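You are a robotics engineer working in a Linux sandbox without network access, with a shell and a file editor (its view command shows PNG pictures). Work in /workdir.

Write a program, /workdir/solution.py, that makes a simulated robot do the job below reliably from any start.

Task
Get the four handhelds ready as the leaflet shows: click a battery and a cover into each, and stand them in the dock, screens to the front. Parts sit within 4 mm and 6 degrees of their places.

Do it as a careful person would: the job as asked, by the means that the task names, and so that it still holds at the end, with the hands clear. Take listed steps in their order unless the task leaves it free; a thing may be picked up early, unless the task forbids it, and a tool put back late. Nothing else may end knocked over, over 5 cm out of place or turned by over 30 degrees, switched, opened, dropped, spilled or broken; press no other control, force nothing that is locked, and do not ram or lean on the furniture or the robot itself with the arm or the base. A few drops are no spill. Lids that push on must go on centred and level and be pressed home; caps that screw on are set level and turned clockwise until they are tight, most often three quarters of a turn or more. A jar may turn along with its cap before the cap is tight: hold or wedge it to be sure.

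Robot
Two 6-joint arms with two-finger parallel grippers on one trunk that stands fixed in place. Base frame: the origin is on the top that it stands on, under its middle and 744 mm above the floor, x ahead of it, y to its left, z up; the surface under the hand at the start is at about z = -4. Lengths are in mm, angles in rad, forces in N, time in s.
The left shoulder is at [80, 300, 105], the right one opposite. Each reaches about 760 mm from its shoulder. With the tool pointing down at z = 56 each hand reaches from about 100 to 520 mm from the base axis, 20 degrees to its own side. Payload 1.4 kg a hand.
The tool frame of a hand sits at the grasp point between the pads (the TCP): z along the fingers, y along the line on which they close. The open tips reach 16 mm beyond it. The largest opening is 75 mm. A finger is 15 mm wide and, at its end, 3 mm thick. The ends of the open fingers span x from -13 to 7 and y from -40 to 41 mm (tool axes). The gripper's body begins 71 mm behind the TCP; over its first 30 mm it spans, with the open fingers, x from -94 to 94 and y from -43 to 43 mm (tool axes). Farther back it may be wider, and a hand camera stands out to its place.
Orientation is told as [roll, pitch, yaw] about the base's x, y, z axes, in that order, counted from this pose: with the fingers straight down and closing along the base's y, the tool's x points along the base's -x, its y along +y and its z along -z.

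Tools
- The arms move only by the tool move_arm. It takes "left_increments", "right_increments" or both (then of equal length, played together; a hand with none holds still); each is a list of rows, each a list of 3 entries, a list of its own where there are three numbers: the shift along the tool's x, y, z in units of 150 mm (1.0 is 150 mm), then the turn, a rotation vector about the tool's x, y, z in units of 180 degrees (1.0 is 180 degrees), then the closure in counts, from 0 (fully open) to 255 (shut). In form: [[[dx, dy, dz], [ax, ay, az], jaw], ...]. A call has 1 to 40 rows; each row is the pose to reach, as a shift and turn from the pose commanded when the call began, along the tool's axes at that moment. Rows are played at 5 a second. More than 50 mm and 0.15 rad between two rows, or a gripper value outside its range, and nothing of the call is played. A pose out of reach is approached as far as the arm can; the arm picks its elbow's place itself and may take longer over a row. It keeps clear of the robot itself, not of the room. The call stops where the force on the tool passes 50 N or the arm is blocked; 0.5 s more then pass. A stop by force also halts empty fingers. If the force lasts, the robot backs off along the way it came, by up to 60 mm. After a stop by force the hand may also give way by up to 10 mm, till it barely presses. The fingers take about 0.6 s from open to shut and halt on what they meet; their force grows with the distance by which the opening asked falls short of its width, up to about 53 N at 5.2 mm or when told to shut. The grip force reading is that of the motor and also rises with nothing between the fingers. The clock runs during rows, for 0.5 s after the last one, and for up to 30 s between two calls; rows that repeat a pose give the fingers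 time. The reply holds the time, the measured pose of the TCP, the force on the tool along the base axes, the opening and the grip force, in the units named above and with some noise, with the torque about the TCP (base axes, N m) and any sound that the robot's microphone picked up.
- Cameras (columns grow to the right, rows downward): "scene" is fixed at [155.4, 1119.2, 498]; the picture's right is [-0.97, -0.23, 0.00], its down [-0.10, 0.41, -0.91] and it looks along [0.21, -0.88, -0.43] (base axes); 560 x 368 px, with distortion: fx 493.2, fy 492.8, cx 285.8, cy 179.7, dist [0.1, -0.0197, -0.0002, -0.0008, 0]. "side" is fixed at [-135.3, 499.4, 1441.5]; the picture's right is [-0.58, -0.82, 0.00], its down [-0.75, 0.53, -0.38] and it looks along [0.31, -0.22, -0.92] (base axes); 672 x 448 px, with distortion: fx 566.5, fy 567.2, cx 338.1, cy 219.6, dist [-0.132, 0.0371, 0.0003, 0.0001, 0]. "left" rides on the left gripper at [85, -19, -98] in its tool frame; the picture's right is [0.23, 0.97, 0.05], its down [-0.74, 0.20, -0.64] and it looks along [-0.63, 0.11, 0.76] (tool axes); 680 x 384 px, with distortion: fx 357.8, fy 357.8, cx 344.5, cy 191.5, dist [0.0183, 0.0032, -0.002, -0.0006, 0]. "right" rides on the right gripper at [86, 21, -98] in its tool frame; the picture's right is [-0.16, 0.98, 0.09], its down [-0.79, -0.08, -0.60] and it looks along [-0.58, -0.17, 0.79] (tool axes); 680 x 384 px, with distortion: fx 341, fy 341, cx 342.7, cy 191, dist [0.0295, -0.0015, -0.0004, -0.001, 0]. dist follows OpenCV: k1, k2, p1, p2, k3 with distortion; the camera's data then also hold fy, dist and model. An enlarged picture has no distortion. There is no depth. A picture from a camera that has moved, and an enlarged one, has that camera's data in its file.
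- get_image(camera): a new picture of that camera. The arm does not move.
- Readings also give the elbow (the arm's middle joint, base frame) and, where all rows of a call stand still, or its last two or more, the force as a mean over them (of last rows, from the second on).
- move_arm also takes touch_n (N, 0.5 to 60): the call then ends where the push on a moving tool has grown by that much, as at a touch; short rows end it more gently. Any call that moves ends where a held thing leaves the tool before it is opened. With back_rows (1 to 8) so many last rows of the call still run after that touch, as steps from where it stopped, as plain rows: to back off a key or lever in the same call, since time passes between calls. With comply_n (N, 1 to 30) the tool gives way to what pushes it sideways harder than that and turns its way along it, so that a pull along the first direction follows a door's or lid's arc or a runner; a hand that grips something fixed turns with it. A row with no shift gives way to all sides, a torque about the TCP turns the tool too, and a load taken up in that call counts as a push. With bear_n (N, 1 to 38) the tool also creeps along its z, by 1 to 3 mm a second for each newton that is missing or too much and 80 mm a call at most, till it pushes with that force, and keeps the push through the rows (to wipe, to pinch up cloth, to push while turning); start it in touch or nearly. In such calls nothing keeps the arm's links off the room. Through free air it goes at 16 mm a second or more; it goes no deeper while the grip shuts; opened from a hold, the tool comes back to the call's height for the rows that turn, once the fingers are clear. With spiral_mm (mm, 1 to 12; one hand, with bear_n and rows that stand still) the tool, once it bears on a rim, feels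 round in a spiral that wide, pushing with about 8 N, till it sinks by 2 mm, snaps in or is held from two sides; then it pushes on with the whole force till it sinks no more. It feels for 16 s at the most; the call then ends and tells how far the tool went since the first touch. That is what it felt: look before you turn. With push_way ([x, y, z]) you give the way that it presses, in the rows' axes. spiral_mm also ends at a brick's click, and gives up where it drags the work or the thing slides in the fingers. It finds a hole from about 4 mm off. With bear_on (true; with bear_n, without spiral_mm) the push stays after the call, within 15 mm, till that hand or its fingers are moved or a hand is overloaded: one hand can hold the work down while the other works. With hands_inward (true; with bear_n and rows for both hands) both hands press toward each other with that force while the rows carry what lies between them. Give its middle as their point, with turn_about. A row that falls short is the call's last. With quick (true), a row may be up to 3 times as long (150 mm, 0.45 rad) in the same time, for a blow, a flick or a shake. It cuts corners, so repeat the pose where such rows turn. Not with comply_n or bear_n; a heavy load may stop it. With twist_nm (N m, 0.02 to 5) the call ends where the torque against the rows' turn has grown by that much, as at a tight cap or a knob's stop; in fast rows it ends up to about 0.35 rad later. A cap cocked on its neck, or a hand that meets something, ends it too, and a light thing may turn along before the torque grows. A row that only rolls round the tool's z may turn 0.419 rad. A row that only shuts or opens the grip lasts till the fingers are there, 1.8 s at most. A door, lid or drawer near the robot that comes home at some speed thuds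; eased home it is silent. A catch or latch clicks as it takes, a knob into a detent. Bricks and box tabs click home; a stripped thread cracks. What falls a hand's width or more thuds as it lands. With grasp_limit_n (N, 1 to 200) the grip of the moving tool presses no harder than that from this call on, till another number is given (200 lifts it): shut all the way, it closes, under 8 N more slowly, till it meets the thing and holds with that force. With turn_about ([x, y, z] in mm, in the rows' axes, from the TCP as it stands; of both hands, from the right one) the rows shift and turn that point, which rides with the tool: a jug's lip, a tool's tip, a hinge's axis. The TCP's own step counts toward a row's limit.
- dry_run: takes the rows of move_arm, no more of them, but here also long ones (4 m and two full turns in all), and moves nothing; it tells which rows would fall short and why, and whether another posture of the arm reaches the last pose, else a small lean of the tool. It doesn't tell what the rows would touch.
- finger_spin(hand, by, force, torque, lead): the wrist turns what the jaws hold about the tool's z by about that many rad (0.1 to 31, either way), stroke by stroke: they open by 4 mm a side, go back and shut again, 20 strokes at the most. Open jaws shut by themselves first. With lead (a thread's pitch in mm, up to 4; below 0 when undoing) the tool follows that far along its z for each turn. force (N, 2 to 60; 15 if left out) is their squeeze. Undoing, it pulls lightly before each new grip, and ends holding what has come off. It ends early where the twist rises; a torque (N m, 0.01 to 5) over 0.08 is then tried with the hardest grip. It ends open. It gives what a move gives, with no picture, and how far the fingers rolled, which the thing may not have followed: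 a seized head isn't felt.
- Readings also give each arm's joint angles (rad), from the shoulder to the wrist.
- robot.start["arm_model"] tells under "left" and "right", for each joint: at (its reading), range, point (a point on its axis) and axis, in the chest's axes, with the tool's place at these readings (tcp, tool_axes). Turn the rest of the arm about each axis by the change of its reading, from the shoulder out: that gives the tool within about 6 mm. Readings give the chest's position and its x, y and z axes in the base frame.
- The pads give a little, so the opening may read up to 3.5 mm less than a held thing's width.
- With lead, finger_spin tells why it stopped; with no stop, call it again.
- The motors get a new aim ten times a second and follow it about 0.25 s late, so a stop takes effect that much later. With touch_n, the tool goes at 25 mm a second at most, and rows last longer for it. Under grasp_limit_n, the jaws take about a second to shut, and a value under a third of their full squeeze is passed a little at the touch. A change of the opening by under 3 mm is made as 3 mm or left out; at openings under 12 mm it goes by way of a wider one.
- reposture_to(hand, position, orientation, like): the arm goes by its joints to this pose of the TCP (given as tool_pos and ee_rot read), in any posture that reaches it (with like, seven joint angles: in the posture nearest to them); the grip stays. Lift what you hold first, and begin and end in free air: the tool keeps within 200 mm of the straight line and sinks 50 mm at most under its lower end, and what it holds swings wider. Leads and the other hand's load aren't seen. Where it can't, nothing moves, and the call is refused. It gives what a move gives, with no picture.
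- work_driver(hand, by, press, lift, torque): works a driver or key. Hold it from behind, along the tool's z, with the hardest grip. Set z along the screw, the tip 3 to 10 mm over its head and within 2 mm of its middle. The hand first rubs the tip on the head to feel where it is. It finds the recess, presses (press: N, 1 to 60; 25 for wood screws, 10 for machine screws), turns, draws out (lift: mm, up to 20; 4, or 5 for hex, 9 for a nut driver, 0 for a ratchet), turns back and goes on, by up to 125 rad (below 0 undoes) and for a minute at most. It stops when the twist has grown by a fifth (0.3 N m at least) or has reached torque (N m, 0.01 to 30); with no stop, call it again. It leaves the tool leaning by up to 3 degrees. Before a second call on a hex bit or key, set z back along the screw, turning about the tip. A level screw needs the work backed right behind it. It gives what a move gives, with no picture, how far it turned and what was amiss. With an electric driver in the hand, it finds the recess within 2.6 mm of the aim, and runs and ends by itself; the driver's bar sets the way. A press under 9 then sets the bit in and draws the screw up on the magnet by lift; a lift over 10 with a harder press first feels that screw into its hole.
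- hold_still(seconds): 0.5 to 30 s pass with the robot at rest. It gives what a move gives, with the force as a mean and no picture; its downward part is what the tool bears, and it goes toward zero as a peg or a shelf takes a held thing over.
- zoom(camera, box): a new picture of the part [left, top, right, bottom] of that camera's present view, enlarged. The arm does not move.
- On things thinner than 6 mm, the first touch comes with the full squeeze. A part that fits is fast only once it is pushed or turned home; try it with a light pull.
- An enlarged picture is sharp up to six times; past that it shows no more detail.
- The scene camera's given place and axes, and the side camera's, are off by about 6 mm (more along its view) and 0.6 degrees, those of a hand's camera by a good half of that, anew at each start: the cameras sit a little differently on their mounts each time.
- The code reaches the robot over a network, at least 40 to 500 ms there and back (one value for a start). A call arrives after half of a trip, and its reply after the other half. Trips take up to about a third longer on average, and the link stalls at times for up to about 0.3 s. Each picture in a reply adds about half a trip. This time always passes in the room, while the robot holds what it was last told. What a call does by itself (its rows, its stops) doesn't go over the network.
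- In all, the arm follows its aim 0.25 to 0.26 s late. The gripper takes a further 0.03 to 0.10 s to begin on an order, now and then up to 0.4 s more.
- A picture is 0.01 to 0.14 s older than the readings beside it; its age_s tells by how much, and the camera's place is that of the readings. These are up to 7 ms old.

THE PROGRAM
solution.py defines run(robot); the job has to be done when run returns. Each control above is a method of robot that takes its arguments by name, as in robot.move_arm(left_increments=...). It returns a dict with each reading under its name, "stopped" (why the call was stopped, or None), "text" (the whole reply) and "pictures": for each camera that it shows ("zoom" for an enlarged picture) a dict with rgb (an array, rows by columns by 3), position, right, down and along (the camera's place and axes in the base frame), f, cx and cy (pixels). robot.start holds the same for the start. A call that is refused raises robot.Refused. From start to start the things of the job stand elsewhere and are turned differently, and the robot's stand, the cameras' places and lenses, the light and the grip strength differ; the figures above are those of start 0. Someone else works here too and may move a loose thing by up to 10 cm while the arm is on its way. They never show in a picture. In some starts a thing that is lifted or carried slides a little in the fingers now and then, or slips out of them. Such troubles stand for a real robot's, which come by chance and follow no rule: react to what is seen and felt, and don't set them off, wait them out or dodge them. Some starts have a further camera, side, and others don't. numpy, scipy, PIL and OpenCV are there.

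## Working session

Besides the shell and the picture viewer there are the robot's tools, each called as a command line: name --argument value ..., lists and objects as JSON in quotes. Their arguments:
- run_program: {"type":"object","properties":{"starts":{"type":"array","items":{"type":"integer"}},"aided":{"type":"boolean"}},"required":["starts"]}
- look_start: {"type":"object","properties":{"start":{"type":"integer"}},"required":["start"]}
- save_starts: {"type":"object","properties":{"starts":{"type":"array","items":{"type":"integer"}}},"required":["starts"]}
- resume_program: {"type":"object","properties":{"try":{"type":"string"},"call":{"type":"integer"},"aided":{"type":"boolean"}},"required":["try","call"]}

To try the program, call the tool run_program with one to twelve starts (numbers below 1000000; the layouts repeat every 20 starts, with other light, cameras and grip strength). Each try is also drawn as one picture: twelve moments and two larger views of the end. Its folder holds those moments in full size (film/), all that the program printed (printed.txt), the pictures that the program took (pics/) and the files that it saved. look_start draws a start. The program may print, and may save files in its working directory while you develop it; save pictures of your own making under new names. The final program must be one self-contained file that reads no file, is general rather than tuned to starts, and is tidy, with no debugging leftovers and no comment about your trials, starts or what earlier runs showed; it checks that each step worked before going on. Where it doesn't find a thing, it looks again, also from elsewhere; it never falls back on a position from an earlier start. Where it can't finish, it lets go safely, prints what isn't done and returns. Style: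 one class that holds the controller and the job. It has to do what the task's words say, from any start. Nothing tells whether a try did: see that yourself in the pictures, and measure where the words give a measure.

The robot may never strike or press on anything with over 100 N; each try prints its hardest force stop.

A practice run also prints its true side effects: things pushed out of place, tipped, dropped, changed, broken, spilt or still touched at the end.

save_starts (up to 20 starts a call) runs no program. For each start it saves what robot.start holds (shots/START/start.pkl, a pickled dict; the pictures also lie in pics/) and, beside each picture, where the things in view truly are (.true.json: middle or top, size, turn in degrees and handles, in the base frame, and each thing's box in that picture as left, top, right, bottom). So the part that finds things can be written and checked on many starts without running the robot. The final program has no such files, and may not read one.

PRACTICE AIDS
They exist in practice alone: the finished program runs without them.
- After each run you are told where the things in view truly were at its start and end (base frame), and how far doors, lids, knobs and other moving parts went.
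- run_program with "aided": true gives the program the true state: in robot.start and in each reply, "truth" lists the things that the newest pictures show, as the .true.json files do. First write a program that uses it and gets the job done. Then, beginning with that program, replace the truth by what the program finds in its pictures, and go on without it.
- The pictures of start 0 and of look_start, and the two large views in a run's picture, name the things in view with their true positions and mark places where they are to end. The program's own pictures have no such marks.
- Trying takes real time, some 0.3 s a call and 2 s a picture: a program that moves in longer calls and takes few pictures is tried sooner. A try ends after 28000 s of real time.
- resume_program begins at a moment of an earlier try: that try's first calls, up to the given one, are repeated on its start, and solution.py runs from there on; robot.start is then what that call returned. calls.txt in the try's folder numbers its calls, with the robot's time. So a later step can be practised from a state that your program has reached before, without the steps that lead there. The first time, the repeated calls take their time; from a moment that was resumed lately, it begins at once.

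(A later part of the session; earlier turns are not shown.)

```bash
cd /workdir && cat src/j1_belief.py src/j2_look.py
```

```text
# ---------------------------------------------------------------- the controller and the job

PLAY = math.radians(0.12)  # by how much a joint strays from its steady error
MODEL_NOISE = np.diag(spread((0.15, 0.15, 0.3), 0.15) ** 2)
JOSTLE = spread((3, 3, 0), (0, 0, 2))  # by how much a handheld may slide when it is worked on
HOVER = shift(z=48)
TOUCH = 11  # N: more than the joints' friction shows in free air
CHART_MIDDLE, CHART_HALF, CHART_CELL = (230, 0), (181, 301), 3
FOOTPRINT = np.array(list(itertools.product(np.linspace(-1, 1, 11), np.linspace(-1, 1, 17), [0])))

# Postures of the left arm (the right one mirrors them): the wrist's bearing, radius and height, pitch, tilt, roll.
REST = (20, 190, 300, 0, 0, 0)
SURVEY = [(-25, 220, 306, 0, 0, 0), (-68, 230, 306, 0, 0, 0), (-55, 300, 306, 0, 0, 55), (-35, 400, 290, -8, 0, 35), (-30, 300, 356, -30, 0, 0),
          (-35, 340, 290, 0, 20, -60), (0, 250, 270, 0, 0, 80), (25, 180, 296, 0, 0, 0), (-10, 170, 296, 0, 0, 0)]
TOUR = [(250, 100), (140, 0), (280, -120), (280, -260), (420, -50), (420, 180), (280, 300), (260, 430)]  # for searches


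class Job:
    def __init__(self, robot):
        self.robot = robot
        self.unknowns, self.cov, self.things = [], np.zeros((0, 0)), []
        self.size = self.unknown(np.array([0.97]), [0.04])
        self.floor = self.unknown(np.zeros(1), [10.0])
        self.hands = [self.make_hand("left", 1), self.make_hand("right", -1)]
        self.random = np.random.default_rng(0)
        self.fences = [np.array([[1.0, 0.0, -600.0]])] * 2
        self.stages, self.last_seen, self.calibrated = list(STAGES), None, False
        self.roughness, self.vacated, self.failures = 60, [], []
        self.note(robot.start)

    def make_hand(self, name, side):
        start = self.robot.start
        arm = make_arm(start["arm_model"][name], np.array(start["chest position"]))
        hand = SimpleNamespace(name=name, side=side, arm=arm, jaw=0, q=SQUARE, aim=ORIGIN, retreat=None)
        hand.base = self.unknown(arm.foot, spread((10, 4, 3), (0.4, 1, 0.6)))
        hand.bias = self.unknown(np.zeros(6), np.radians([0.1, 0.7, 0.7, 3, 3, 3]))
        hand.play = self.unknown(np.zeros(6), [PLAY] * 6)
        hand.flange = self.unknown(ORIGIN, spread((1, 0.5, 2), 0.15))
        mount = inverse(self.reading(start, hand)) @ camera_pose(start["pictures"][name])
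        hand.camera = self.unknown(mount, spread((2.5, 2.5, 4), 0.25), holder=hand)
        return hand

    # ------------------------------------------------------------ what is known

    def unknown(self, value, doubt, **fields):
        """Add a pose or a vector to the filter."""
        slot = slice(len(self.cov), len(self.cov) + len(doubt))
        self.cov = linalg.block_diag(self.cov, np.diag(np.square(doubt)))
        self.unknowns.append(SimpleNamespace(slot=slot, value=value, **fields))
        return self.unknowns[-1]

    def loosen(self, unknown, doubt, keep=1.0):
        """Add doubt to an unknown, of whose ties to the others the share `keep` stays."""
        self.cov[unknown.slot] *= keep
        self.cov[:, unknown.slot] *= keep
        self.cov[unknown.slot, unknown.slot] += np.diag(np.square(doubt))

    def observe(self, rows, miss, noise, gate=np.inf):
        """Take in a measurement, unless it is less likely than the gate allows."""
        link = self.cov @ rows.T
        weight = np.linalg.inv(rows @ link + noise)
        if miss @ weight @ miss > gate:
            return False
        step = link @ weight @ miss
        self.cov -= link @ weight @ link.T
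        self.cov = (self.cov + self.cov.T) / 2
        for unknown in self.unknowns:
            change = step[unknown.slot]
            unknown.value = unknown.value @ nudge(change) if unknown.value.ndim == 2 else unknown.value + change
        return True

    @staticmethod
    def reading(reply, hand):
        pose = shift(*reply[hand.name + "_tool_pos"])
        pose[:3, :3] = Rotation.from_euler("xyz", reply[hand.name + "_ee_rot"]).as_matrix()
        return pose @ DOWN

    def note(self, reply):
        """Take in the readings of a reply."""
        self.reply = reply
        for hand in self.hands:
            q = joints_of(hand.arm, inverse(hand.arm.foot) @ self.reading(reply, hand))
            keep = math.exp(-3 * np.linalg.norm(q - hand.q))
            hand.play.value = hand.play.value * keep
            hand.q, hand.opening, hand.force = q, reply[hand.name + "_opening"], np.array(reply[hand.name + "_force"])
            strain = max(0.0, np.linalg.norm(hand.force) - 6) / 12
            self.loosen(hand.play, [PLAY * (math.sqrt(1 - keep ** 2) + strain)] * 6, keep)

    @property
    def scale(self):
        return self.size.value[0]

    def other(self, hand):
        return self.hands[hand is self.hands[0]]

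    def load(self, hand):
        return next((thing for thing in self.things if thing.holder is hand), None)

    def of_kind(self, *kinds):
        return [thing for thing in self.things if thing.kind in kinds]

    @staticmethod
    def tool(hand):
        """Where the tool truly is."""
        return hand.base.value @ chain(hand.arm, hand.q + hand.bias.value + hand.play.value)[0] @ hand.flange.value

    @staticmethod
    def joints(hand, pose):
        """What the joints read when the tool truly is at a pose."""
        q = joints_of(hand.arm, inverse(hand.base.value) @ pose @ inverse(hand.flange.value))
        return q - hand.bias.value - hand.play.value

    def where(self, body):
        return self.tool(body.holder) @ body.value if body.holder else body.value

    def motion(self, body):
        """How a thing or a camera moves in the room with each of the unknowns."""
        rows, hand = np.zeros((6, len(self.cov))), body.holder
        rows[:, body.slot] = adjoint(self.where(body))
        if hand:
            _, points, axes = chain(hand.arm, hand.q + hand.bias.value)
            base = rows[:, hand.base.slot] = adjoint(hand.base.value)
            rows[:, hand.bias.slot] = rows[:, hand.play.slot] = base @ np.c_[np.cross(points, axes), axes].T
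            rows[:, hand.flange.slot] = adjoint(self.tool(hand))
        return rows

    def new_thing(self, kind, pose):
        return self.unknown(pose, spread(100, 30), kind=kind, holder=None, fresh=True, firm=False, sightings=0)

    def put(self, thing, pose, holder, doubt):
        """Believe afresh that a thing is at a pose, held by a hand or by none."""
        thing.holder, thing.value = holder, inverse(self.tool(holder)) @ pose if holder else pose
        self.loosen(thing, doubt, 0.0)

    def settle(self, thing):
        """Use that a thing lies level, and at the height of the trays' floors, where that agrees with its look."""
        pose, rows = thing.value, np.zeros((3, len(self.cov)))
        rows[:, thing.slot] = np.kron(np.eye(2), pose[:3, :3])[2:5]
        if self.observe(rows[1:], np.cross(pose[:3, 2], EYE[2])[:2] * pose[2, 2], np.eye(2) * 0.002 ** 2, 14):
            height = -4 if thing.kind is DOCK else thing.kind.half[2]
            rows[0, self.floor.slot], rows[0, self.size.slot] = -1, -height
            self.observe(rows[:1], self.floor.value + height * self.scale - thing.value[2, 3], 0.3 ** 2, 12)

    def solids(self, things, grow=0.0):
        """The boxes that things fill, in the room."""
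        return [(self.where(thing) @ scaled(frame, self.scale), half * self.scale + grow)
                for thing in things for frame, half in thing.kind.solids]

    # ------------------------------------------------------------ looking

    def as_seen(self, view, pose):
        """A pose in the camera's axes, as far away as it would be for a thing of the model's size."""
        return scaled(inverse(self.where(view.hand.camera)) @ pose, 1 / self.scale)

    def in_room(self, view, pose):
        return self.where(view.hand.camera) @ scaled(pose, self.scale)

    def screens(self, view, things):
        """The boxes by which things hide others in a view."""
        back = inverse(self.where(view.hand.camera))
        return [(scaled(back @ frame, 1 / self.scale), half / self.scale) for frame, half in self.solids(things)]

    def photograph(self, hand):
        """A new view, with a fit of the hand's own fingers, and then without the robot's parts."""
        view = make_view(self.robot.get_image(camera=hand.name)["pictures"][hand.name])
        view.hand, view.reply = hand, self.reply
        back = inverse(hand.camera.value)
        view.fingers = fit_shape(view, finger_shape(hand.opening, hand.camera.value[:3, 3]), back,
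                                 spread((3, 3, 5), 0.2), FAR)
        for side, hull in itertools.product((1, -1), FINGER_HULLS):
            leave_out(view, apply(back, on_finger(hull, side, hand.opening)), 4)
        leave_out(view, apply(back, list(itertools.product((8, -90), (-62, 62), (-64, -100)))), 2)
        other, back = self.other(hand), inverse(self.where(hand.camera))
        balls, free = self.balls(other, other.q, other.opening), view.free.copy()
        for middle, radius in sorted(zip(apply(back, balls[:, :3]), balls[:, 3] + 4), key=lambda b: b[1] - b[0][2]):
            if middle[2] > max(radius + 6, 0.4 * np.linalg.norm(middle)):
                pixels = view.f * radius * np.linalg.norm(middle) / middle[2] ** 2
                cv2.circle(free, [int(p) for p in project(view, middle)], int(pixels), middle[2] - radius, -1)
        view.free = np.minimum(view.free, free)
        return view

    def absorb_fingers(self, view):
        """Learn from the fingers' outline how the camera sits on the hand."""
        camera, fit = view.hand.camera, view.fingers
        if fit.score > 0.8:
            rows = np.zeros((3, len(self.cov)))
            rows[:, camera.slot] = -adjoint(camera.value)[:3]
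            self.observe(rows, (camera.value @ fit.pose)[:3, 3], fit.noise[:3, :3] + 0.3 ** 2 * EYE, 25)

    def absorb(self, view, thing, fit, sure):
        """Take in the sight of a thing; where a sure one doesn't agree with the belief, the thing has moved."""
        def agrees():
            pose = self.where(thing)
            guess = self.as_seen(view, pose)
            rows = adjoint(inverse(pose)) @ (self.motion(thing) - self.motion(view.hand.camera))
            rows[:3, self.size.slot] = inverse(guess)[:3, 3:]
            rows[:3] /= self.scale
            return self.observe(rows, between(guess, fit.pose), fit.noise + MODEL_NOISE, 35)

        if thing.fresh or not agrees():
            if not sure:
                return
            self.put(thing, self.in_room(view, fit.pose), thing.holder, spread(100, 30))
            agrees()
            if not thing.holder:
                self.settle(thing)
        thing.fresh, thing.sightings = False, thing.sightings + 1
        view.found.append(thing)
        view.points = np.concatenate([view.points, fit.points])

    def convincing(self, view, kind, fit):
        """Whether a fit proves a thing at a new place: it is good and sharp, hides no edges that have been
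        found, and has the thing rest on the table or on other things."""
        if fit.score < kind.scores[1] or fit.support < kind.support or (np.diag(fit.noise) > spread(2.5, 2.5) ** 2).any():
            return False
        if hidden(np.zeros(3), view.points, [(fit.pose @ frame, half) for frame, half in kind.shape.blocks], -2).sum() > 10:
            return False
        pose, leeway = self.in_room(view, fit.pose), 8 if self.calibrated else 35
        body = np.concatenate([apply(self.on(pose, frame), LATTICE * half * self.scale) for frame, half in kind.solids])
        height = body[:, 2].min() - self.floor.value[0] + 2
        borne = any(distances(body, frame, half).min() < 5 for frame, half in self.solids(
            thing for thing in self.things if thing.kind is not kind or thing in view.found))
        return -leeway < height and (height < leeway or borne) and (
            kind is DOCK or not inside(pose[:3, 3], self.solids(self.of_kind(DOCK), 2)))

    def refit(self, view, thing):
        """Fit a known thing near its place, and farther off where that isn't good. A thing in the camera's
        own hand mostly slides along the pads, and is taken to have moved only on good evidence."""
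        shape, guess = thing.kind.shape, self.as_seen(view, self.where(thing))
        screens = self.screens(view, [other for other in self.things if other not in [thing, *view.missed]])
        free, best = spread(8, 4), None
        trials = (free, NEAR, 1), (free, FAR, 1)
        if thing.holder is view.hand:
            across = np.abs(thing.value[1, :3])
            pads = spread(4 - 3.5 * across, 1 + 3 * across)
            trials = (pads, CLOSE, 1), (pads, FAR, 1.1), (free, FAR, 1.9)
        for doubt, reaches, margin in trials:
            fit = fit_shape(view, shape, guess, doubt, reaches, screens)
            if best is None or fit.score > thing.kind.scores[0] - 0.1 and merit(fit) > margin * merit(best):
                best = fit
            if best.score > 0.9:
                break
        return best

    def track(self, view):
        """Measure the known things in a view, from the top down, and list those that should show but don't."""
        view.found, view.missed, view.points = [], [], np.zeros((0, 3))
        for thing in sorted(self.things, key=lambda thing: -self.where(thing)[2, 3]):
            kind = thing.kind
            if shows(view, apply(self.as_seen(view, self.where(thing)), kind.shape.point)).mean() < 0.15:
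                continue
            fit = self.refit(view, thing)
            score = 0 if explained(view, fit) else (fit.support - 5) / fit.amount
            if score > kind.scores[0] - 0.1:
                loose = thing.holder or thing.fresh
                self.absorb(view, thing, fit, score > kind.scores[0] if loose else self.convincing(view, kind, fit))
            elif score < kind.scores[0] - 0.2 and fit.amount > kind.support and not thing.holder:
                view.missed.append(thing)
        return view

    def look(self, hand):
        return self.track(self.photograph(hand))

    def scan(self, view):
        """Search a view for things that are new or not where they were."""
        for thing in view.missed:
            self.forget(thing)
        sought = [DOCK, *(stage.part for stage in self.stages)]
        sought += [self.stages[0].before, self.stages[0].after] if self.stages else [CLOSED]
        for pattern, heights, count, options in SEARCHES[any(thing.kind is DOCK for thing in view.found):]:
            options = [(kind, pose) for kind, pose in options if kind in sought]
            for height in heights if options else ():
                plane = shift(*self.tool(view.hand)[:2, 3], self.floor.value[0] + height * self.scale)
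                for spot in candidates(view, pattern, self.as_seen(view, plane), count):
                    self.examine(view, [(kind, spot @ pose) for kind, pose in options])
        for pocket in () if self.stages else self.pockets():
            self.examine(view, [(CLOSED, self.as_seen(view, pocket))])

    def examine(self, view, guesses):
        """Believe in the best of some guesses if it convinces, and no longer in the things whose place it takes."""
        screens = self.screens(view, [thing for thing in self.things if thing.holder or thing in view.found])
        kind, fit = max(((kind, fit_shape(view, kind.shape, guess, spread(12, (4, 4, 8)), WIDE, screens))
                         for kind, guess in guesses), key=lambda option: merit(option[1]))
        if 0.45 < fit.score < 0.9:
            fit = max(fit, fit_shape(view, kind.shape, fit.pose, spread(10, 10), FAR, screens), key=merit)
        if not explained(view, fit) and self.convincing(view, kind, fit):
            thing = self.new_thing(kind, self.in_room(view, fit.pose))
            for old in self.things:
                if not old.holder and old not in view.found and (
                        old.kind is DOCK if kind is DOCK else inside(old.value[:3, 3], self.solids([thing], 3))):
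                    self.forget(old)
            self.things.append(thing)
            self.absorb(view, thing, fit, True)

    def forget(self, thing):
        self.last_seen = self.where(thing)[:3, 3]
        self.things = [other for other in self.things if other is not thing]

    def survey(self):
        """Look over the table with both hands. A first pass through the pictures learns the arms' errors,
        and a second one, which starts from these, the things' places."""
        count, prior, views = len(self.unknowns), self.cov.copy(), []
        for hand, posture in itertools.product(self.hands, SURVEY):
            with contextlib.suppress(RuntimeError):
                self.travel(hand, self.posed(hand, posture))
            views.append(self.photograph(hand))
        for self.calibrated in (False, True):
            self.unknowns, self.cov, self.things = self.unknowns[:count], prior.copy(), []
            for view in views:
                self.note(view.reply)
                self.absorb_fingers(view)
                self.scan(self.track(view))
        for view in views:
            self.note(view.reply)
            self.chart(view)
        for kinds in (HANDHELDS, [BATTERY], [COVER]):
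            for thing in sorted(self.of_kind(*kinds), key=lambda thing: -thing.sightings)[4:]:
                self.forget(thing)
        self.last_seen = None
        self.fences = [self.outline((*HANDHELDS, BATTERY, COVER), 420), self.outline((*HANDHELDS, COVER, DOCK), 200)]

    def outline(self, kinds, width):
        """The half planes that bound the table between the robot and some kinds of things."""
        corners = [apply(frame, LATTICE * half)[:, :2] for frame, half in self.solids(self.of_kind(*kinds))]
        return ConvexHull(np.concatenate(corners + [rectangle(-100, 200, -420, width)])).equations

    def chart(self, view):
        """Note how plain the table looks between the arms: things can be set down where it shows no edges."""
        plane = self.as_seen(view, shift(*CHART_MIDDLE, self.floor.value[0] - 4))
        colour, seen = laid_on(view, plane, np.divide(CHART_HALF, self.scale), CHART_CELL / self.scale)
        steps = ndimage.morphological_gradient(cv2.blur(colour, (2, 2)), (3, 3, 1)).max(2)
        self.roughness = np.minimum(self.roughness, np.where(ndimage.binary_erosion(seen), steps, 60))

    def rough(self, pose, half):
        """The strongest edge that the table shows under a thing."""
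        points = apply(pose, FOOTPRINT * (half * self.scale + 10))[:, :2]
        cells = (points - CHART_MIDDLE)[:, ::-1] / CHART_CELL + np.array(self.roughness.shape) // 2
        return np.sort(ndimage.map_coordinates(self.roughness, cells.T, order=0, cval=60))[-5:].mean()
```

```bash
cd /workdir && cat src/j3_move.py src/j4_handle.py src/z_run.py
```

```text
    # ------------------------------------------------------------ keeping clear

    def balls(self, hand, q, opening, load=None):
        """Balls (x, y, z, radius) that fill a hand's load, the hand, and its arm down to the shoulder."""
        pose, points, axes = chain(hand.arm, q + hand.bias.value + hand.play.value)
        balls = [np.c_[apply(load.value @ scaled(frame, self.scale), LATTICE * half * self.scale), np.zeros(len(LATTICE))]
                 for frame, half in (load.kind.solids if load else ())]
        balls = np.concatenate(balls + [on_finger(FINGER_BALLS, 1, opening), on_finger(FINGER_BALLS, -1, opening),
                                        PALM_BALLS, [[*apply(hand.camera.value, (0, 0, -12)), 32]]])
        balls[:, :3] = apply(pose @ hand.flange.value, balls[:, :3])
        links = np.concatenate([[points[4] + 24 * axes[4]], LINKS @ points])
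        balls = np.concatenate([balls, np.c_[links, np.full(len(links), 39.0)]])
        balls[:, :3] = apply(hand.base.value, balls[:, :3])
        return balls

    def surroundings(self, hand, but=(), alone=False):
        """What a hand has to keep clear of; `alone` leaves out the other arm."""
        boxes = self.solids(thing for thing in self.things if thing.holder is not hand and thing not in but)
        boxes += FIXTURES + [(shift(z=self.floor.value[0] - 104), (2000, 2000, 100))]
        other = self.other(hand)
        return SimpleNamespace(backs=np.array([inverse(frame)[:3] for frame, _ in boxes]),
                               halves=np.array([half for _, half in boxes])[:, :, None],
                               arm=self.balls(other, other.q, other.opening)[-1 if alone else 0:])

    def clearance(self, balls, around):
        """How far an arm's balls stay from the things, from the arms, and inside the known part of the room."""
        centres, radii = balls[:, :3], balls[:, 3]
        beyond = np.abs(around.backs[:, :, :3] @ centres.T + around.backs[:, :, 3:]) - around.halves
        things = np.linalg.norm(np.maximum(beyond, 0), axis=1) + np.minimum(beyond.max(1), 0) - radii
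        trays, dock = ((centres[:, :2] @ fence[:, :2].T + fence[:, 2]).max(1) for fence in self.fences)
        return np.array([things[:, :-3].min(), min(apart(balls, around.arm), apart(balls[:-len(LINKS)], balls[-3:])),
                         (np.maximum(35 + 0.36 * centres[:, 2] - trays, 20 - dock) - radii).min()])

    def effort(self, hand, pose, opening, around):
        """How awkward a pose is for an arm; infinite where it can't be taken."""
        q = self.joints(hand, pose)
        spare = slack(hand.arm, q)
        if spare < 3:
            return np.inf
        things, arms, fence = self.clearance(self.balls(hand, q, opening), around)
        if things < -1.5 or arms < 8:
            return np.inf
        return 25 / spare + 6 / (things + 2) + 30 / arms + max(0.0, -fence) / 1.5 + self.misgiving(hand, pose)

    def misgiving(self, hand, pose):
        """The extra effort of poses like those that a hand has just failed at, so that others get their turn."""
        return sum(25 * math.exp(-max(gap(pose, aims[hand.name])) / 25) for aims in self.failures)

    def descend(self, cost, middle, reach):
        """The least cost and its place within a box, by ever narrower random draws around the best ones so far."""
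        def draw(centres, share):
            places = centres + share * self.random.uniform(np.negative(reach), reach, centres.shape)
            return [(cost(place), place) for place in np.clip(places, np.subtract(middle, reach), np.add(middle, reach))]

        best = draw(np.tile(middle, (350, 1)), 1.0)
        for share, count in ((0.5, 12), (0.35, 10), (0.25, 6), (0.2, 4), (0.15, 3), (0.1, 2), (0.05, 1)):
            best = sorted(best, key=lambda option: option[0])[:count]
            best += draw(np.tile([place for _, place in best], (60 // count, 1)), share)
        return min(best, key=lambda option: option[0])

    def route(self, hand, goal, onward):
        """Poses that lead to a goal: the straight way through the postures, or else a detour. The robot's own
        check has to let the tool through them, and on to some further poses."""
        around, load = self.surroundings(hand), self.load(hand)
        opening = max(hand.opening, 75 - hand.jaw / 3.4)

        def margins(pose):
            q = self.joints(hand, pose)
            return np.append(self.clearance(self.balls(hand, q, opening, load), around), slack(hand.arm, q))

        ends = self.tool(hand), goal
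        needed = np.minimum((16, 25, 0, 1), np.minimum(*map(margins, ends)) - (2, 3, 5, 1))
        a, b = (posture_of(hand.arm, inverse(hand.arm.foot) @ pose) for pose in ends)
        refusals = 0
        for attempt in range(600):
            width = min(1.0, attempt / 150 + refusals / 4) * np.array([0.3, 70, 50, 0.3, 0.3, 0.3])
            bend = (self.random.normal(size=6) + (0.3 * hand.side, -0.7, 1, -0.3, 0, 0)) * width
            shares = np.sort(self.random.uniform(size=(2, 6 if attempt > 200 else 1)), axis=0)
            poses = self.arc(hand, [a, *(a + (b - a) * shares + bend)[:2 * attempt], b])
            if all((margins(pose) >= needed).all() for pose in poses[1::2] + poses[::2]):
                rows = self.rows(hand, self.steps(hand, poses[::-1 - len(poses) // 36][::-1] + list(onward)))
                if "short" not in self.robot.dry_run(**rows)["text"]:
                    return poses
                refusals += 1
                if refusals > 7:
                    break
        raise RuntimeError(f"the {hand.name} arm has no free way")

    # ------------------------------------------------------------ moving

    @staticmethod
    def posed(hand, posture):
        """The pose of one of the listed postures."""
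        mirror = math.radians(hand.side)
        return hand.arm.foot @ pose_of(hand.arm, np.multiply(posture, (mirror, 1, 1, abs(mirror), mirror, mirror)))

    @staticmethod
    def arc(hand, postures):
        """Poses along a chain of postures, near enough to each other for rows."""
        poses = []
        for a, b in zip(postures, postures[1:]):
            probe = [pose_of(hand.arm, posture) for posture in np.linspace(a, b, 5)]
            count = 1 + int(4 * np.max([np.divide(gap(p, q), (30, 7)) for p, q in zip(probe, probe[1:])]))
            poses += [hand.arm.foot @ pose_of(hand.arm, posture) for posture in np.linspace(a, b, count + 1)[1:]]
        return poses

    def steps(self, hand, poses):
        """The nudges of the commanded pose that lead the tool through true poses; turns go on past half a circle."""
        here = chain(hand.arm, hand.q)[0]
        steps = [between(here, chain(hand.arm, self.joints(hand, pose))[0]) for pose in poses]
        for last, step in zip(steps, steps[1:]):
            if np.linalg.norm(step[3:] - last[3:]) > np.pi:
                step[3:] *= 1 - 2 * np.pi / np.linalg.norm(step[3:])
        return steps

    @staticmethod
    def rows(hand, steps):
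        return {hand.name + "_increments": [[(v[:3] / 150).tolist(), (v[3:] / np.pi).tolist(), hand.jaw] for v in steps]}

    def command(self, hand, steps, **options):
        """Play nudges of the commanded pose as rows; gives why the call was stopped, or None."""
        self.note(self.robot.move_arm(**self.rows(hand, steps), **options))
        for thing in self.things:
            if thing.holder and thing.holder.opening < thing.holder.width - 5:
                self.lose(thing, "slipped out of the fingers")
        return self.reply["stopped"]

    def follow(self, hand, poses):
        """Lead the tool through true poses."""
        for k in range(0, len(poses), 40):
            if self.command(hand, self.steps(hand, poses[k:k + 40])):
                raise RuntimeError(f"the {hand.name} arm was stopped: {self.reply['stopped']}")

    def line(self, hand, goal, step=12.0):
        """Move the tool straight to a pose, in rows of `step` mm."""
        here = self.tool(hand)
        way, (mm, degrees) = between(here, goal), gap(here, goal)
        count = 1 + int(max(mm / step, degrees / 4))
        self.follow(hand, [here @ nudge(way * (k + 1) / count) for k in range(count)])

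    def reach(self, hand, goal, within=1.0, step=12.0):
        """Move straight to a pose, and correct what the soft joints leave of the way, unless the hand touches."""
        for _ in range(3):
            if np.abs(between(goal, self.tool(hand)) * (1, 1, 0.7, 100, 100, 60)).max() < within:
                break
            self.line(hand, goal, step)
            if gap(goal, self.tool(hand))[0] > 12 or np.linalg.norm(hand.force) > 1.5 * TOUCH:
                raise RuntimeError(f"the {hand.name} hand was held up")
            if np.linalg.norm(hand.force) > TOUCH:
                break

    def travel(self, hand, goal, *onward):
        """Take a free way to a goal from which the tool is to go on to further poses."""
        hand.aim = (*onward, goal)[0]
        if max(gap(self.tool(hand), goal)) > 4:
            poses, hand.retreat = self.route(hand, goal, onward), None
            self.follow(hand, poses)
        hand.retreat = goal

    def park(self, hand):
        if gap(self.tool(hand), self.posed(hand, REST))[0] > 15:
            self.travel(hand, self.posed(hand, REST))

    @staticmethod
    def ask_opening(hand, opening):
        """Have the next rows open the fingers this wide."""
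        hand.jaw = int(np.clip(255 - 3.4 * opening, 0, 255))

    def set_opening(self, hand, opening, **options):
        self.ask_opening(hand, opening)
        self.command(hand, np.zeros((2, 6)), **options)

    # ------------------------------------------------------------ taking and leaving things

    def lose(self, thing, why):
        """Stop believing in a thing, and break off the step."""
        self.forget(thing)
        raise RuntimeError(f"a {thing.kind.name} {why}")

    def confirm(self, hand, *things):
        """Measure things again, and break off the step unless they are about where they were."""
        before = [self.where(thing) for thing in things]
        view = self.look(hand)
        if view.missed or any(thing not in view.found for thing in things):
            self.scan(view)
        for thing, pose in zip(things, before):
            if thing not in view.found and not thing.holder:
                self.lose(thing, "is no longer at its place")
            if gap(pose, self.where(thing))[0] > 12:
                raise RuntimeError(f"a {thing.kind.name} has moved")
        return view

    def on(self, pose, frame):
        """Where a frame of a model is on a thing at a pose."""
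        return pose @ scaled(frame, self.scale)

    def at(self, pose, grasp):
        """Where the tool is in a grasp of a thing at a pose."""
        return self.on(pose, grasp.frame) @ grasp.hold

    def efforts(self, poses, grasps, but=(), room=3.0):
        """The efforts to come down on poses of a thing, by pose, hand and grasp."""
        table = np.empty((len(poses), 2, len(grasps)))
        for h, hand in enumerate(self.hands):
            around = self.surroundings(hand, but, alone=True)
            for (p, pose), (g, grasp) in itertools.product(enumerate(poses), enumerate(grasps)):
                tool = self.at(pose, grasp)
                table[p, h, g] = np.inf if slack(hand.arm, self.joints(hand, HOVER @ tool)) < 2 else (
                    grasp.price + self.effort(hand, tool, grasp.width * self.scale + 2 * room, around))
        return table

    def wide_enough(self, hand, tool, width, thing):
        """An opening that leaves the fingers as much room towards a thing as towards its neighbours."""
        around, q = self.surroundings(hand, [thing], alone=True), self.joints(hand, tool)
        rooms = (2.5,) if self.misgiving(hand, tool) > 5 else (2.5, 3.5, 5)
        return width + 2 * max(rooms, key=lambda room: min(
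            room, self.clearance(self.balls(hand, q, width + 2 * room), around)[0] + 1) + room / 100)

    def grip(self, hand, thing, grasp):
        width = grasp.width * self.scale
        self.set_opening(hand, 0, grasp_limit_n=200 if thing.kind in HANDHELDS else 35)
        if not width - 4.5 < hand.opening < width + 2.5:
            self.set_opening(hand, width + 8)
            raise RuntimeError(f"the fingers missed a {thing.kind.name}")
        hand.width, hand.grasp = width, SimpleNamespace(frame=ORIGIN, price=0.0, width=grasp.width)
        self.put(thing, self.where(thing), hand, spread(1.5, 1.5))
        across = thing.value[:3, :3] @ np.rint(thing.value[1, :3])  # the pads square the thing up
        thing.value = nudge((0, 0, 0, *np.cross(across, EYE[1]))) @ thing.value
        thing.value[1, 3] = 0

    def release(self, hand, thing):
        opening = self.wide_enough(hand, self.tool(hand), hand.width, thing)
        self.put(thing, self.where(thing), None, spread(2, 2))
        thing.fresh = True
        self.set_opening(hand, opening)

    def pick(self, hand, thing, grasp):
        self.park(self.other(hand))
        self.ask_opening(hand, self.wide_enough(hand, self.at(thing.value, grasp), grasp.width * self.scale, thing))
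        self.travel(hand, HOVER @ self.at(thing.value, grasp), self.at(thing.value, grasp))
        for height in (23 if thing.kind in HANDHELDS else 15, 0):
            self.confirm(hand, thing)
            self.reach(hand, shift(z=height) @ self.at(thing.value, grasp), 1.2)
        if lean(thing.value) < 2 and thing.value[2, 3] < self.floor.value[0] + thing.kind.half[2] + 3:
            self.vacated.append((thing.kind, self.on(thing.value, shift(z=-thing.kind.half[2]))))
        self.grip(hand, thing, grasp)
        self.line(hand, HOVER @ self.tool(hand))

    def free_spots(self, kind):
        """Poses in which a thing can be laid down: plain places near where both hands reach well, and places
        that things of its kind were taken from."""
        boxes = self.solids(thing for thing in self.things if not thing.holder) + FIXTURES
        places = [lying(x, y, self.floor.value[0] - 3.5, yaw)
                  for x, y, yaw in itertools.product(range(70, 380, 12), range(-210, 211, 30), range(0, 180, 30))]
        prices = [max(self.rough(place, kind.half), 12) + gap(shift(140), place)[0] / 10 for place in places]
        chosen = []
        for most, group in ((20, [places[k] for k in np.argsort(prices)[:400] if prices[k] < 50]),
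                            (25, [place for other, place in self.vacated if other is kind])):
            for place in group:
                body = apply(place, (LATTICE + (0, 0, 1)) * kind.half)
                if len(chosen) < most and all(np.greater(gap(place, other), (25, 1)).any() for other in chosen) and all(
                        distances(body, frame, half).min() > 10 for frame, half in boxes):
                    chosen.append(place)
        heights = kind.half[2], max(frame[2, 3] + half[2] for frame, half in kind.solids)
        return [self.on(place, lying(0, 0, height, yaw) @ face)
< truncated lines 267-329 >
...owards one of the things at each goal: a pick, a last move, a pass to the other
        hand, which turns the grasp over, or a rest on the table, after which either hand can grasp anew."""
        things = sorted(things, key=lambda thing: not thing.holder)
        kind, holder = things[0].kind, things[0].holder
        grasps, spots = kind.grasps, self.free_spots(kind)
        if holder:
            holder.grasp.hold, grasps = inverse(things[0].value), grasps + [holder.grasp]
        new = np.where(np.arange(len(grasps)) < len(kind.grasps), 0, np.inf)
        sides = [(grasp.frame @ grasp.hold)[2, 2] for grasp in grasps]
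        picking = self.efforts([self.where(thing) for thing in things], grasps) + new
        laying = self.efforts(spots, grasps) + 0.03 * np.arange(len(spots))[:, None, None]
        if holder:
            picking[0] = np.inf
            picking[0, int(holder.side < 0), -1] = -1000
        if not goals:
            return self.lay_down(things[0], spots[least(laying + picking[0])[0]])
        ending = np.array([self.efforts(goal.poses, grasps, goal.hosts) for goal in goals])
        passing = (ending.min(1) + new)[:, ::-1, None] + np.where(np.outer(sides, sides) < 0, 15, np.inf)
        onward = np.minimum(ending.min(1), passing.min(3))
        resting = laying + (laying + onward[:, None] + new).min((2, 3), keepdims=True) + 20
        total = picking[:, None] + np.minimum(onward, resting.min(1, initial=np.inf))
        pairs = zip(*linear_sum_assignment(np.minimum(total.min((2, 3)), 500)))
        t, k = min(pairs, key=lambda pair: total[pair].min())
        if holder and total[t, k].min() > 0:
            return self.deliver(things, [])
        h, g = least(total[t, k])
        if not holder:
            return self.pick(self.hands[h], things[t], grasps[g])
        if ending[k, :, h, g].min() < total[t, k, h, g] + 1001:
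            return goals[k].finish(things[t], ending[k, :, h, g].argmin())
        for other in np.argsort(passing[k, h, g])[:6]:
            pose = self.meeting(things[t], grasps[other]) if passing[k, h, g, other] < resting[k, :, h, g].min(initial=500) else None
            if pose is not None:
                return self.hand_over(things[t], pose, grasps[other])
        return self.lay_down(things[t], spots[least(resting[k, :, h, g])[0]])

    # ------------------------------------------------------------ batteries and covers

    def seats(self, host, stage):
        """The poses that a part may have in a handheld."""
        return [self.on(host.value, stage.seat) @ turn(z=yaw) for yaw in stage.yaws]

    def misfit(self, part, host, stage):
        """How far a part is from its seat: sideways and upward in mm, and in degrees."""
        miss = min((between(seat, self.where(part)) for seat in self.seats(host, stage)), key=lambda v: v[3:] @ v[3:])
        return np.array([math.hypot(*miss[:2]), miss[2], math.degrees(np.linalg.norm(miss[3:]))])

    def fit_next(self, stage):
        """Do the next move towards a part of this stage in every handheld."""
        for host in self.of_kind(stage.after):
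            if not host.firm:
                host.kind = stage.before
                if not any(inside(part.value[:3, 3], self.solids([host], 5)) for part in self.of_kind(stage.part)):
                    self.things.append(self.new_thing(stage.part, self.seats(host, stage)[0]))
        parts, hosts = self.of_kind(stage.part), self.of_kind(stage.before)
        if not any(part.holder for part in parts):
            if not hosts:
                return self.stages.remove(stage)
            for part, host in itertools.product(parts, hosts):
                if (self.misfit(part, host, stage) < ON_SEAT).all():
                    return self.press(part, host, stage)
        return self.deliver(parts, [
            SimpleNamespace(poses=self.seats(host, stage), hosts=[host],
                            finish=lambda part, yaw, host=host: self.insert(part, host, stage, yaw)) for host in hosts])

    def insert(self, part, host, stage, yaw):
        """Line a held part up with its seat and leave it lying on it."""
        hand = part.holder

        def above(height):
            return self.seats(host, stage)[yaw] @ shift(z=height) @ inverse(part.value)

        self.park(self.other(hand))
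        self.travel(hand, above(36), above(0))
        self.confirm(hand, part, host)
        for _ in range(4):
            self.reach(hand, above(12), 0.8)
            self.confirm(hand, part, host)
            if np.abs(between(above(12), self.tool(hand)) * (1, 1, 0.3, 50, 50, 60)).max() < 1.0:
                break
        self.line(hand, above(4.5), 3)
        self.confirm(hand, part, host)
        if (self.misfit(part, host, stage) > ON_SEAT).any():
            raise RuntimeError(f"a {part.kind.name} didn't get onto its seat")
        self.release(hand, part)
        self.loosen(host, JOSTLE)
        self.line(hand, shift(z=30) @ self.tool(hand))
        self.confirm(hand, part, host)

    def press(self, part, host, stage):
        """Press with the fingertips on the middle of a part that lies on its seat, until it clicks."""
        ways = PRESSES[part.kind.name]
        _, h, way = least(self.efforts([part.value], ways, [part, host], -8))
        hand = self.hands[h]
        self.park(self.other(hand))
        self.ask_opening(hand, 65)
        self.travel(hand, *(shift(z=height) @ self.at(part.value, ways[way]) for height in (22, 0, -30)))
        self.confirm(hand, part)
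        self.ask_opening(hand, 14)
        self.reach(hand, shift(z=3) @ self.at(part.value, ways[way]), 1.5, 6)
        down, depth, clicked = np.r_[-self.tool(hand)[2, :3], 0, 0, 0], 0, False
        while not clicked and depth < 60 and np.linalg.norm(hand.force) < 43:
            step = 4 if hand.force[2] < 26 else 2
            stopped, depth = self.command(hand, np.linspace(0 * down, step * down, 3)[1:]), depth + step
            clicked = any(sound in self.reply["text"] for sound in ("snap", "click"))
            if stopped:
                break
        self.command(hand, np.linspace(0 * down, -(depth + 5) * down, 5)[1:])
        self.ask_opening(hand, 65)
        self.line(hand, shift(z=25) @ self.tool(hand), 7)
        self.loosen(host, JOSTLE)
        part.fresh = True
        self.confirm(hand, part, host)
        if (self.misfit(part, host, stage) > (3, 2.8 if clicked else 1.8, 4)).any():
            raise RuntimeError(f"a {part.kind.name} didn't click in")
        self.forget(part)
        host.kind, host.firm, self.failures = stage.after, True, []

    # ------------------------------------------------------------ the dock

    def pockets(self):
        """The poses of handhelds that stand in the dock."""
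        return [self.on(dock.value, mouth @ STANDING) for dock in self.of_kind(DOCK) for mouth in MOUTHS]

    def off_pocket(self, thing, k):
        """How far a handheld's foot is from the bottom of a pocket: across, upward and to the rear."""
        foot = (0, -CLOSED.half[1] * self.scale, 0)
        return np.abs(apply(inverse(self.pockets()[k]) @ self.where(thing), foot) - foot)

    def docked(self, thing):
        return not thing.holder and any((self.off_pocket(thing, k) < (5, 4, 6)).all() and gap(thing.value, pocket)[1] < 8
                                        for k, pocket in enumerate(self.pockets()))

    def dock_next(self):
        """Do the next move towards all handhelds standing in the dock."""
        handhelds = self.of_kind(CLOSED)
        self.deliver([thing for thing in handhelds if not self.docked(thing)], [
            SimpleNamespace(poses=[pocket], hosts=[], finish=lambda thing, _, k=k: self.stand(thing, k))
            for k, pocket in enumerate(self.pockets())
            if all(thing.holder or gap(pocket, thing.value)[0] > 10 for thing in handhelds)])

    def viewpoint(self, hand, points, slope, distance, avoid=()):
        """A free pose from which a hand's camera sees some points well, clear of the balls to avoid."""
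        around, middle = self.surroundings(hand, alone=not avoid), np.mean(points, axis=0)
        around.arm = np.concatenate([around.arm, *avoid])
        screens = self.solids(thing for thing in self.of_kind(CLOSED) if self.docked(thing))

        def posed(place):
            tool = turn(*place[:2]) @ turn(z=place[2]) @ DOWN
            tool[:3, 3] = middle - apply(tool @ hand.camera.value, np.array([place[3], -0.22, 1]) * place[4])
            return tool

        def cost(place):
            tool = posed(place)
            q, eye = self.joints(hand, tool), (tool @ hand.camera.value)[:3, 3]
            spare = slack(hand.arm, q)
            if spare < 5:
                return 1000 - spare
            rays = np.linspace(eye, points, 12)[:-1].reshape(-1, 3)
            things, arms, fence = self.clearance(self.balls(hand, q, 75), around)
            room = min(things - 25, arms - 30, fence, apart(np.c_[rays, np.zeros(len(rays))], around.arm) - 3)
            if room < 0:
                return 500 - room
            steep = (eye - middle)[2] / np.linalg.norm(eye - middle)
            return (abs(place[4] - distance) / 40 + 10 * abs(steep - slope) + 30 / spare + max(0, 60 - arms) / 6
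                    + 5 * hidden(eye, points, screens, 2).sum() + self.misgiving(hand, tool))

        value, place = self.descend(cost, (0, 0, 0, 0, 310), (65, 65, 180, 0.45, 130))
        return posed(place) if value < 400 else None

    def stand(self, thing, k):
        """Lower a handheld into a pocket of the dock while the other hand's camera watches."""
        hand, (dock,) = thing.holder, self.of_kind(DOCK)
        watcher = self.other(hand)

        def above(height, nod=0):
            return self.pockets()[k] @ shift(y=height - 43) @ turn(x=nod) @ shift(y=43) @ inverse(thing.value)

        self.park(watcher)
        self.travel(hand, above(60), above(0))
        self.look(hand)
        mouth = apply(self.on(dock.value, MOUTHS[k]), [(x, -15, z) for x in (-30, 30) for z in (0, 50)])
        post = self.viewpoint(watcher, mouth, 0.7, 180,
                              [self.balls(hand, self.joints(hand, above(0) @ shift(z=z)), 75) for z in (0, -55)])
        if post is not None:
            self.ask_opening(watcher, 75)
            self.travel(watcher, post)
            self.confirm(watcher, dock)
        else:
            watcher = hand
        for _ in range(4):
            self.reach(hand, above(40), 1.0, 6)
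            self.look(watcher)
            if self.off_pocket(thing, k)[[0, 2]].max() < 1.2:
                break
        for height in (18, -4):
            self.line(hand, above(height, 2 * (height < 0)), 5)
            self.look(watcher)
            if (self.off_pocket(thing, k) > (4, max(height, 0) + 9, 4)).any():
                raise RuntimeError("a handheld didn't go into its pocket")
        self.release(hand, thing)
        hand.retreat = self.tool(hand) @ shift(z=-55)
        self.line(hand, hand.retreat)
        self.confirm(watcher, thing)
        if not self.docked(thing):
            raise RuntimeError("a handheld doesn't stand right")
        self.failures = []

    # ------------------------------------------------------------ the job

    def missing(self):
        """The names of the things that the job needs and whose places aren't known."""
        empty, loaded, closed, batteries, covers, docks = (
            len(self.of_kind(kind)) for kind in (*HANDHELDS, BATTERY, COVER, DOCK))
        lacks = {"the dock": docks < 1, "a handheld": empty + loaded + closed < 4, "a battery": batteries < empty,
                 "a cover": covers < empty + loaded}
        return [name for name in lacks if lacks[name]]

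    def search(self):
        """Look for what is missing: around the place where it was last seen, and then all over the table."""
        spots = [] if self.last_seen is None else [
            self.last_seen[:2] + radius * self.random.normal(size=2) for radius in (0, 0, 50, 80)]
        spots += [np.add(spot, self.random.uniform(-50, 50, 2)) for spot in TOUR * 2]
        for x, y in spots:
            for hand in sorted(self.hands, key=lambda hand: -hand.side * y)[:1 + (abs(y) < 200)]:
                post = self.viewpoint(hand, [(x, y, self.floor.value[0])], 1.0, self.random.uniform(230, 350))
                if post is not None:
                    with contextlib.suppress(RuntimeError):
                        self.glance(hand, post)
                if not self.missing():
                    return
        raise LookupError(f"{' and '.join(self.missing())} can't be found")

    def glance(self, hand, post):
        self.park(self.other(hand))
        self.ask_opening(hand, 75)
        self.travel(hand, post)
        self.scan(self.look(hand))

    def back_off(self):
        """Bring the hands back into free air after a step was broken off."""
        for hand in self.hands:
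            if hand.retreat is not None and gap(self.tool(hand), hand.retreat)[0] > 10:
                self.line(hand, hand.retreat, 8)

    def undone(self):
        """What is still to be done, in words."""
        closed = self.of_kind(CLOSED)
        counts = {"have no battery": len(closed + self.of_kind(LOADED)), "have no cover": len(closed),
                  "aren't in the dock": sum(map(self.docked, closed))}
        return [f"{4 - count} of the handhelds {lack}" for lack, count in counts.items() if count < 4]

    def work(self):
        """Go on with the job from whatever state it is in."""
        self.back_off()
        if not self.calibrated:
            self.survey()
        while self.stages or self.undone():
            if self.missing() and not any(map(self.load, self.hands)):
                self.search()
            elif self.stages:
                self.fit_next(self.stages[0])
            else:
                self.dock_next()

    def leave(self):
        """Lay down what the hands hold and bring them to rest."""
        self.back_off()
        for load in filter(None, map(self.load, self.hands)):
            self.deliver([load], [])
        for hand in self.random.permutation(self.hands):
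            self.park(hand)

    def persist(self, action, tries):
        """Take an action up again after each setback, unless too many come in a row."""
        self.failures = []
        for _ in range(60):
            try:
                action()
                break
            except (RuntimeError, LookupError, self.robot.Refused) as why:
                print(f"Setback: {why}.")
                self.failures.append({hand.name: hand.aim for hand in self.hands})
                if len(self.failures) >= tries or isinstance(why, LookupError):
                    break

    def run(self):
        self.persist(self.work, 20)
        self.persist(self.leave, 5)
        print(f"Not done: {'; '.join(self.undone())}." if self.undone() else "All four handhelds stand in the dock.")


def run(robot):
    Job(robot).run()
```

```bash
cd /workdir && sed -n 92,160p src/j4_handle.py; cat mk.sh final.sh; cat dev/e5.py dev/e6.py dev/ed.py
```

```text
                    chosen.append(place)
        heights = kind.half[2], max(frame[2, 3] + half[2] for frame, half in kind.solids)
        return [self.on(place, lying(0, 0, height, yaw) @ face)
                for place in chosen for yaw in (0, 180) for face, height in zip(FACES, heights)]

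    def lay_down(self, thing, spot):
        hand = thing.holder
        self.park(self.other(hand))
        self.travel(hand, HOVER @ spot @ inverse(thing.value), spot @ inverse(thing.value))
        self.confirm(hand, thing)
        self.reach(hand, shift(z=8) @ spot @ inverse(thing.value), 2.0)
        self.line(hand, shift(z=-1) @ spot @ inverse(thing.value), 4)
        self.release(hand, thing)
        self.line(hand, HOVER @ self.tool(hand))
        self.confirm(hand, thing)

    def meeting(self, thing, grasp):
        """A pose of a held thing at which the other hand can take it with a grasp, or None."""
        hands = thing.holder, self.other(thing.holder)
        arounds = [self.surroundings(hand, [thing], alone=True) for hand in hands]
        back = inverse(scaled(grasp.frame, self.scale))

        def framed(place):
            return shift(*place[:3]) @ turn(x=90 * hands[0].side) @ turn(*place[3:5]) @ turn(z=place[5])

        def cost(place):
            frame = framed(place)
            tools = frame @ back @ inverse(thing.value), frame @ grasp.hold
            joints = [(h, self.joints(hands[h], shift(*frame[:3, 2] * away) @ tools[h]))
                      for h, away in ((0, 0), (1, 0), (0, -50), (1, 50))]
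            spare = min(slack(hands[h].arm, q) for h, q in joints)
            if spare < 6:
                return 1000 - spare
            balls = [self.balls(hands[h], q, 75, self.load(hands[h])) for h, q in joints]
            room = np.min([self.clearance(some, arounds[h]) for some, (h, _) in zip(balls, joints)], axis=0)
            room = min(*(room - (20, 15, 0)), 5 * (apart(balls[0][-len(balls[1]):], balls[1]) - 7))
            if room < 0:
                return 500 - room
            return 200 / spare + 60 / (room + 10) + place[2] / 25 + sum(map(self.misgiving, hands, tools))

        value, place = self.descend(cost, (290, 0, 190, 0, 0, 0), (120, 160, 90, 45, 45, 180))
        return framed(place) @ back if value < 400 else None

    def hand_over(self, thing, pose, grasp):
        """Pass a thing to the other hand, which takes it from the opposite side."""
        giver = thing.holder
        taker = self.other(giver)
        away = shift(*(self.on(pose, grasp.frame)[:3, 2] * 50))
        self.park(taker)
        self.travel(giver, pose @ inverse(thing.value))
        self.look(giver)
        self.ask_opening(taker, 75)
        self.travel(taker, away @ self.at(self.where(thing), grasp), self.at(self.where(thing), grasp))
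        for share in (0.55, 0):
            self.look(taker)
            self.reach(taker, scaled(away, share) @ self.at(self.where(thing), grasp), 1.2)
        self.grip(taker, thing, grasp)
        taker.retreat, giver.retreat = None, inverse(away) @ self.tool(giver)
        self.set_opening(giver, 75)
        self.line(giver, giver.retreat)
        self.look(giver)
        self.look(taker)
        self.park(giver)

    def deliver(self, things, goals):
        """Do the next move towards one of the things at each goal: a pick, a last move, a pass to the other
        hand, which turns the grasp over, or a rest on the table, after which either hand can grasp anew."""
        things = sorted(things, key=lambda thing: not thing.holder)
        kind, holder = things[0].kind, things[0].holder
#!/bin/bash
cd /workdir; cat src/[a-y]*.py dev/dbg.py "$@" > solution.py; python -m py_compile solution.py
#!/bin/bash
cd /workdir; cat src/*.py > solution.py; python -m py_compile solution.py; wc -l solution.py
def exp(s):
    import io
    out=io.StringIO()
    try:
        with contextlib.redirect_stdout(out):
            try: s.run()
            finally: show(s)
    finally:
        t=out.getvalue(); open('trace.txt','w').write(t)
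        print('\n'.join(l[:110] for l in t.split('\n') if l.startswith(('Setback','Not done','All four','NOVIEW')) or 'heard' in l and 'snap' not in l)[-900:])
RESUME=1
def exp(s):
    s.stages=s.stages[RESUME:]
    _sv=s.survey
    def sv():
        _sv(); show(s)
    s.survey=sv
    try: s.run()
    finally: show(s)
def sub(p,*pairs):
    p='/workdir/'+p; s=open(p).read()
    for a,b in pairs:
        assert a in s,(p,a); s=s.replace(a,b)
    open(p,'w').write(s)
def span(p,a,b,new):
    p='/workdir/'+p; s=open(p).read(); i=s.index(a); j=s.index(b,i) if b else len(s); open(p,'w').write(s[:i]+new+s[j:])
```

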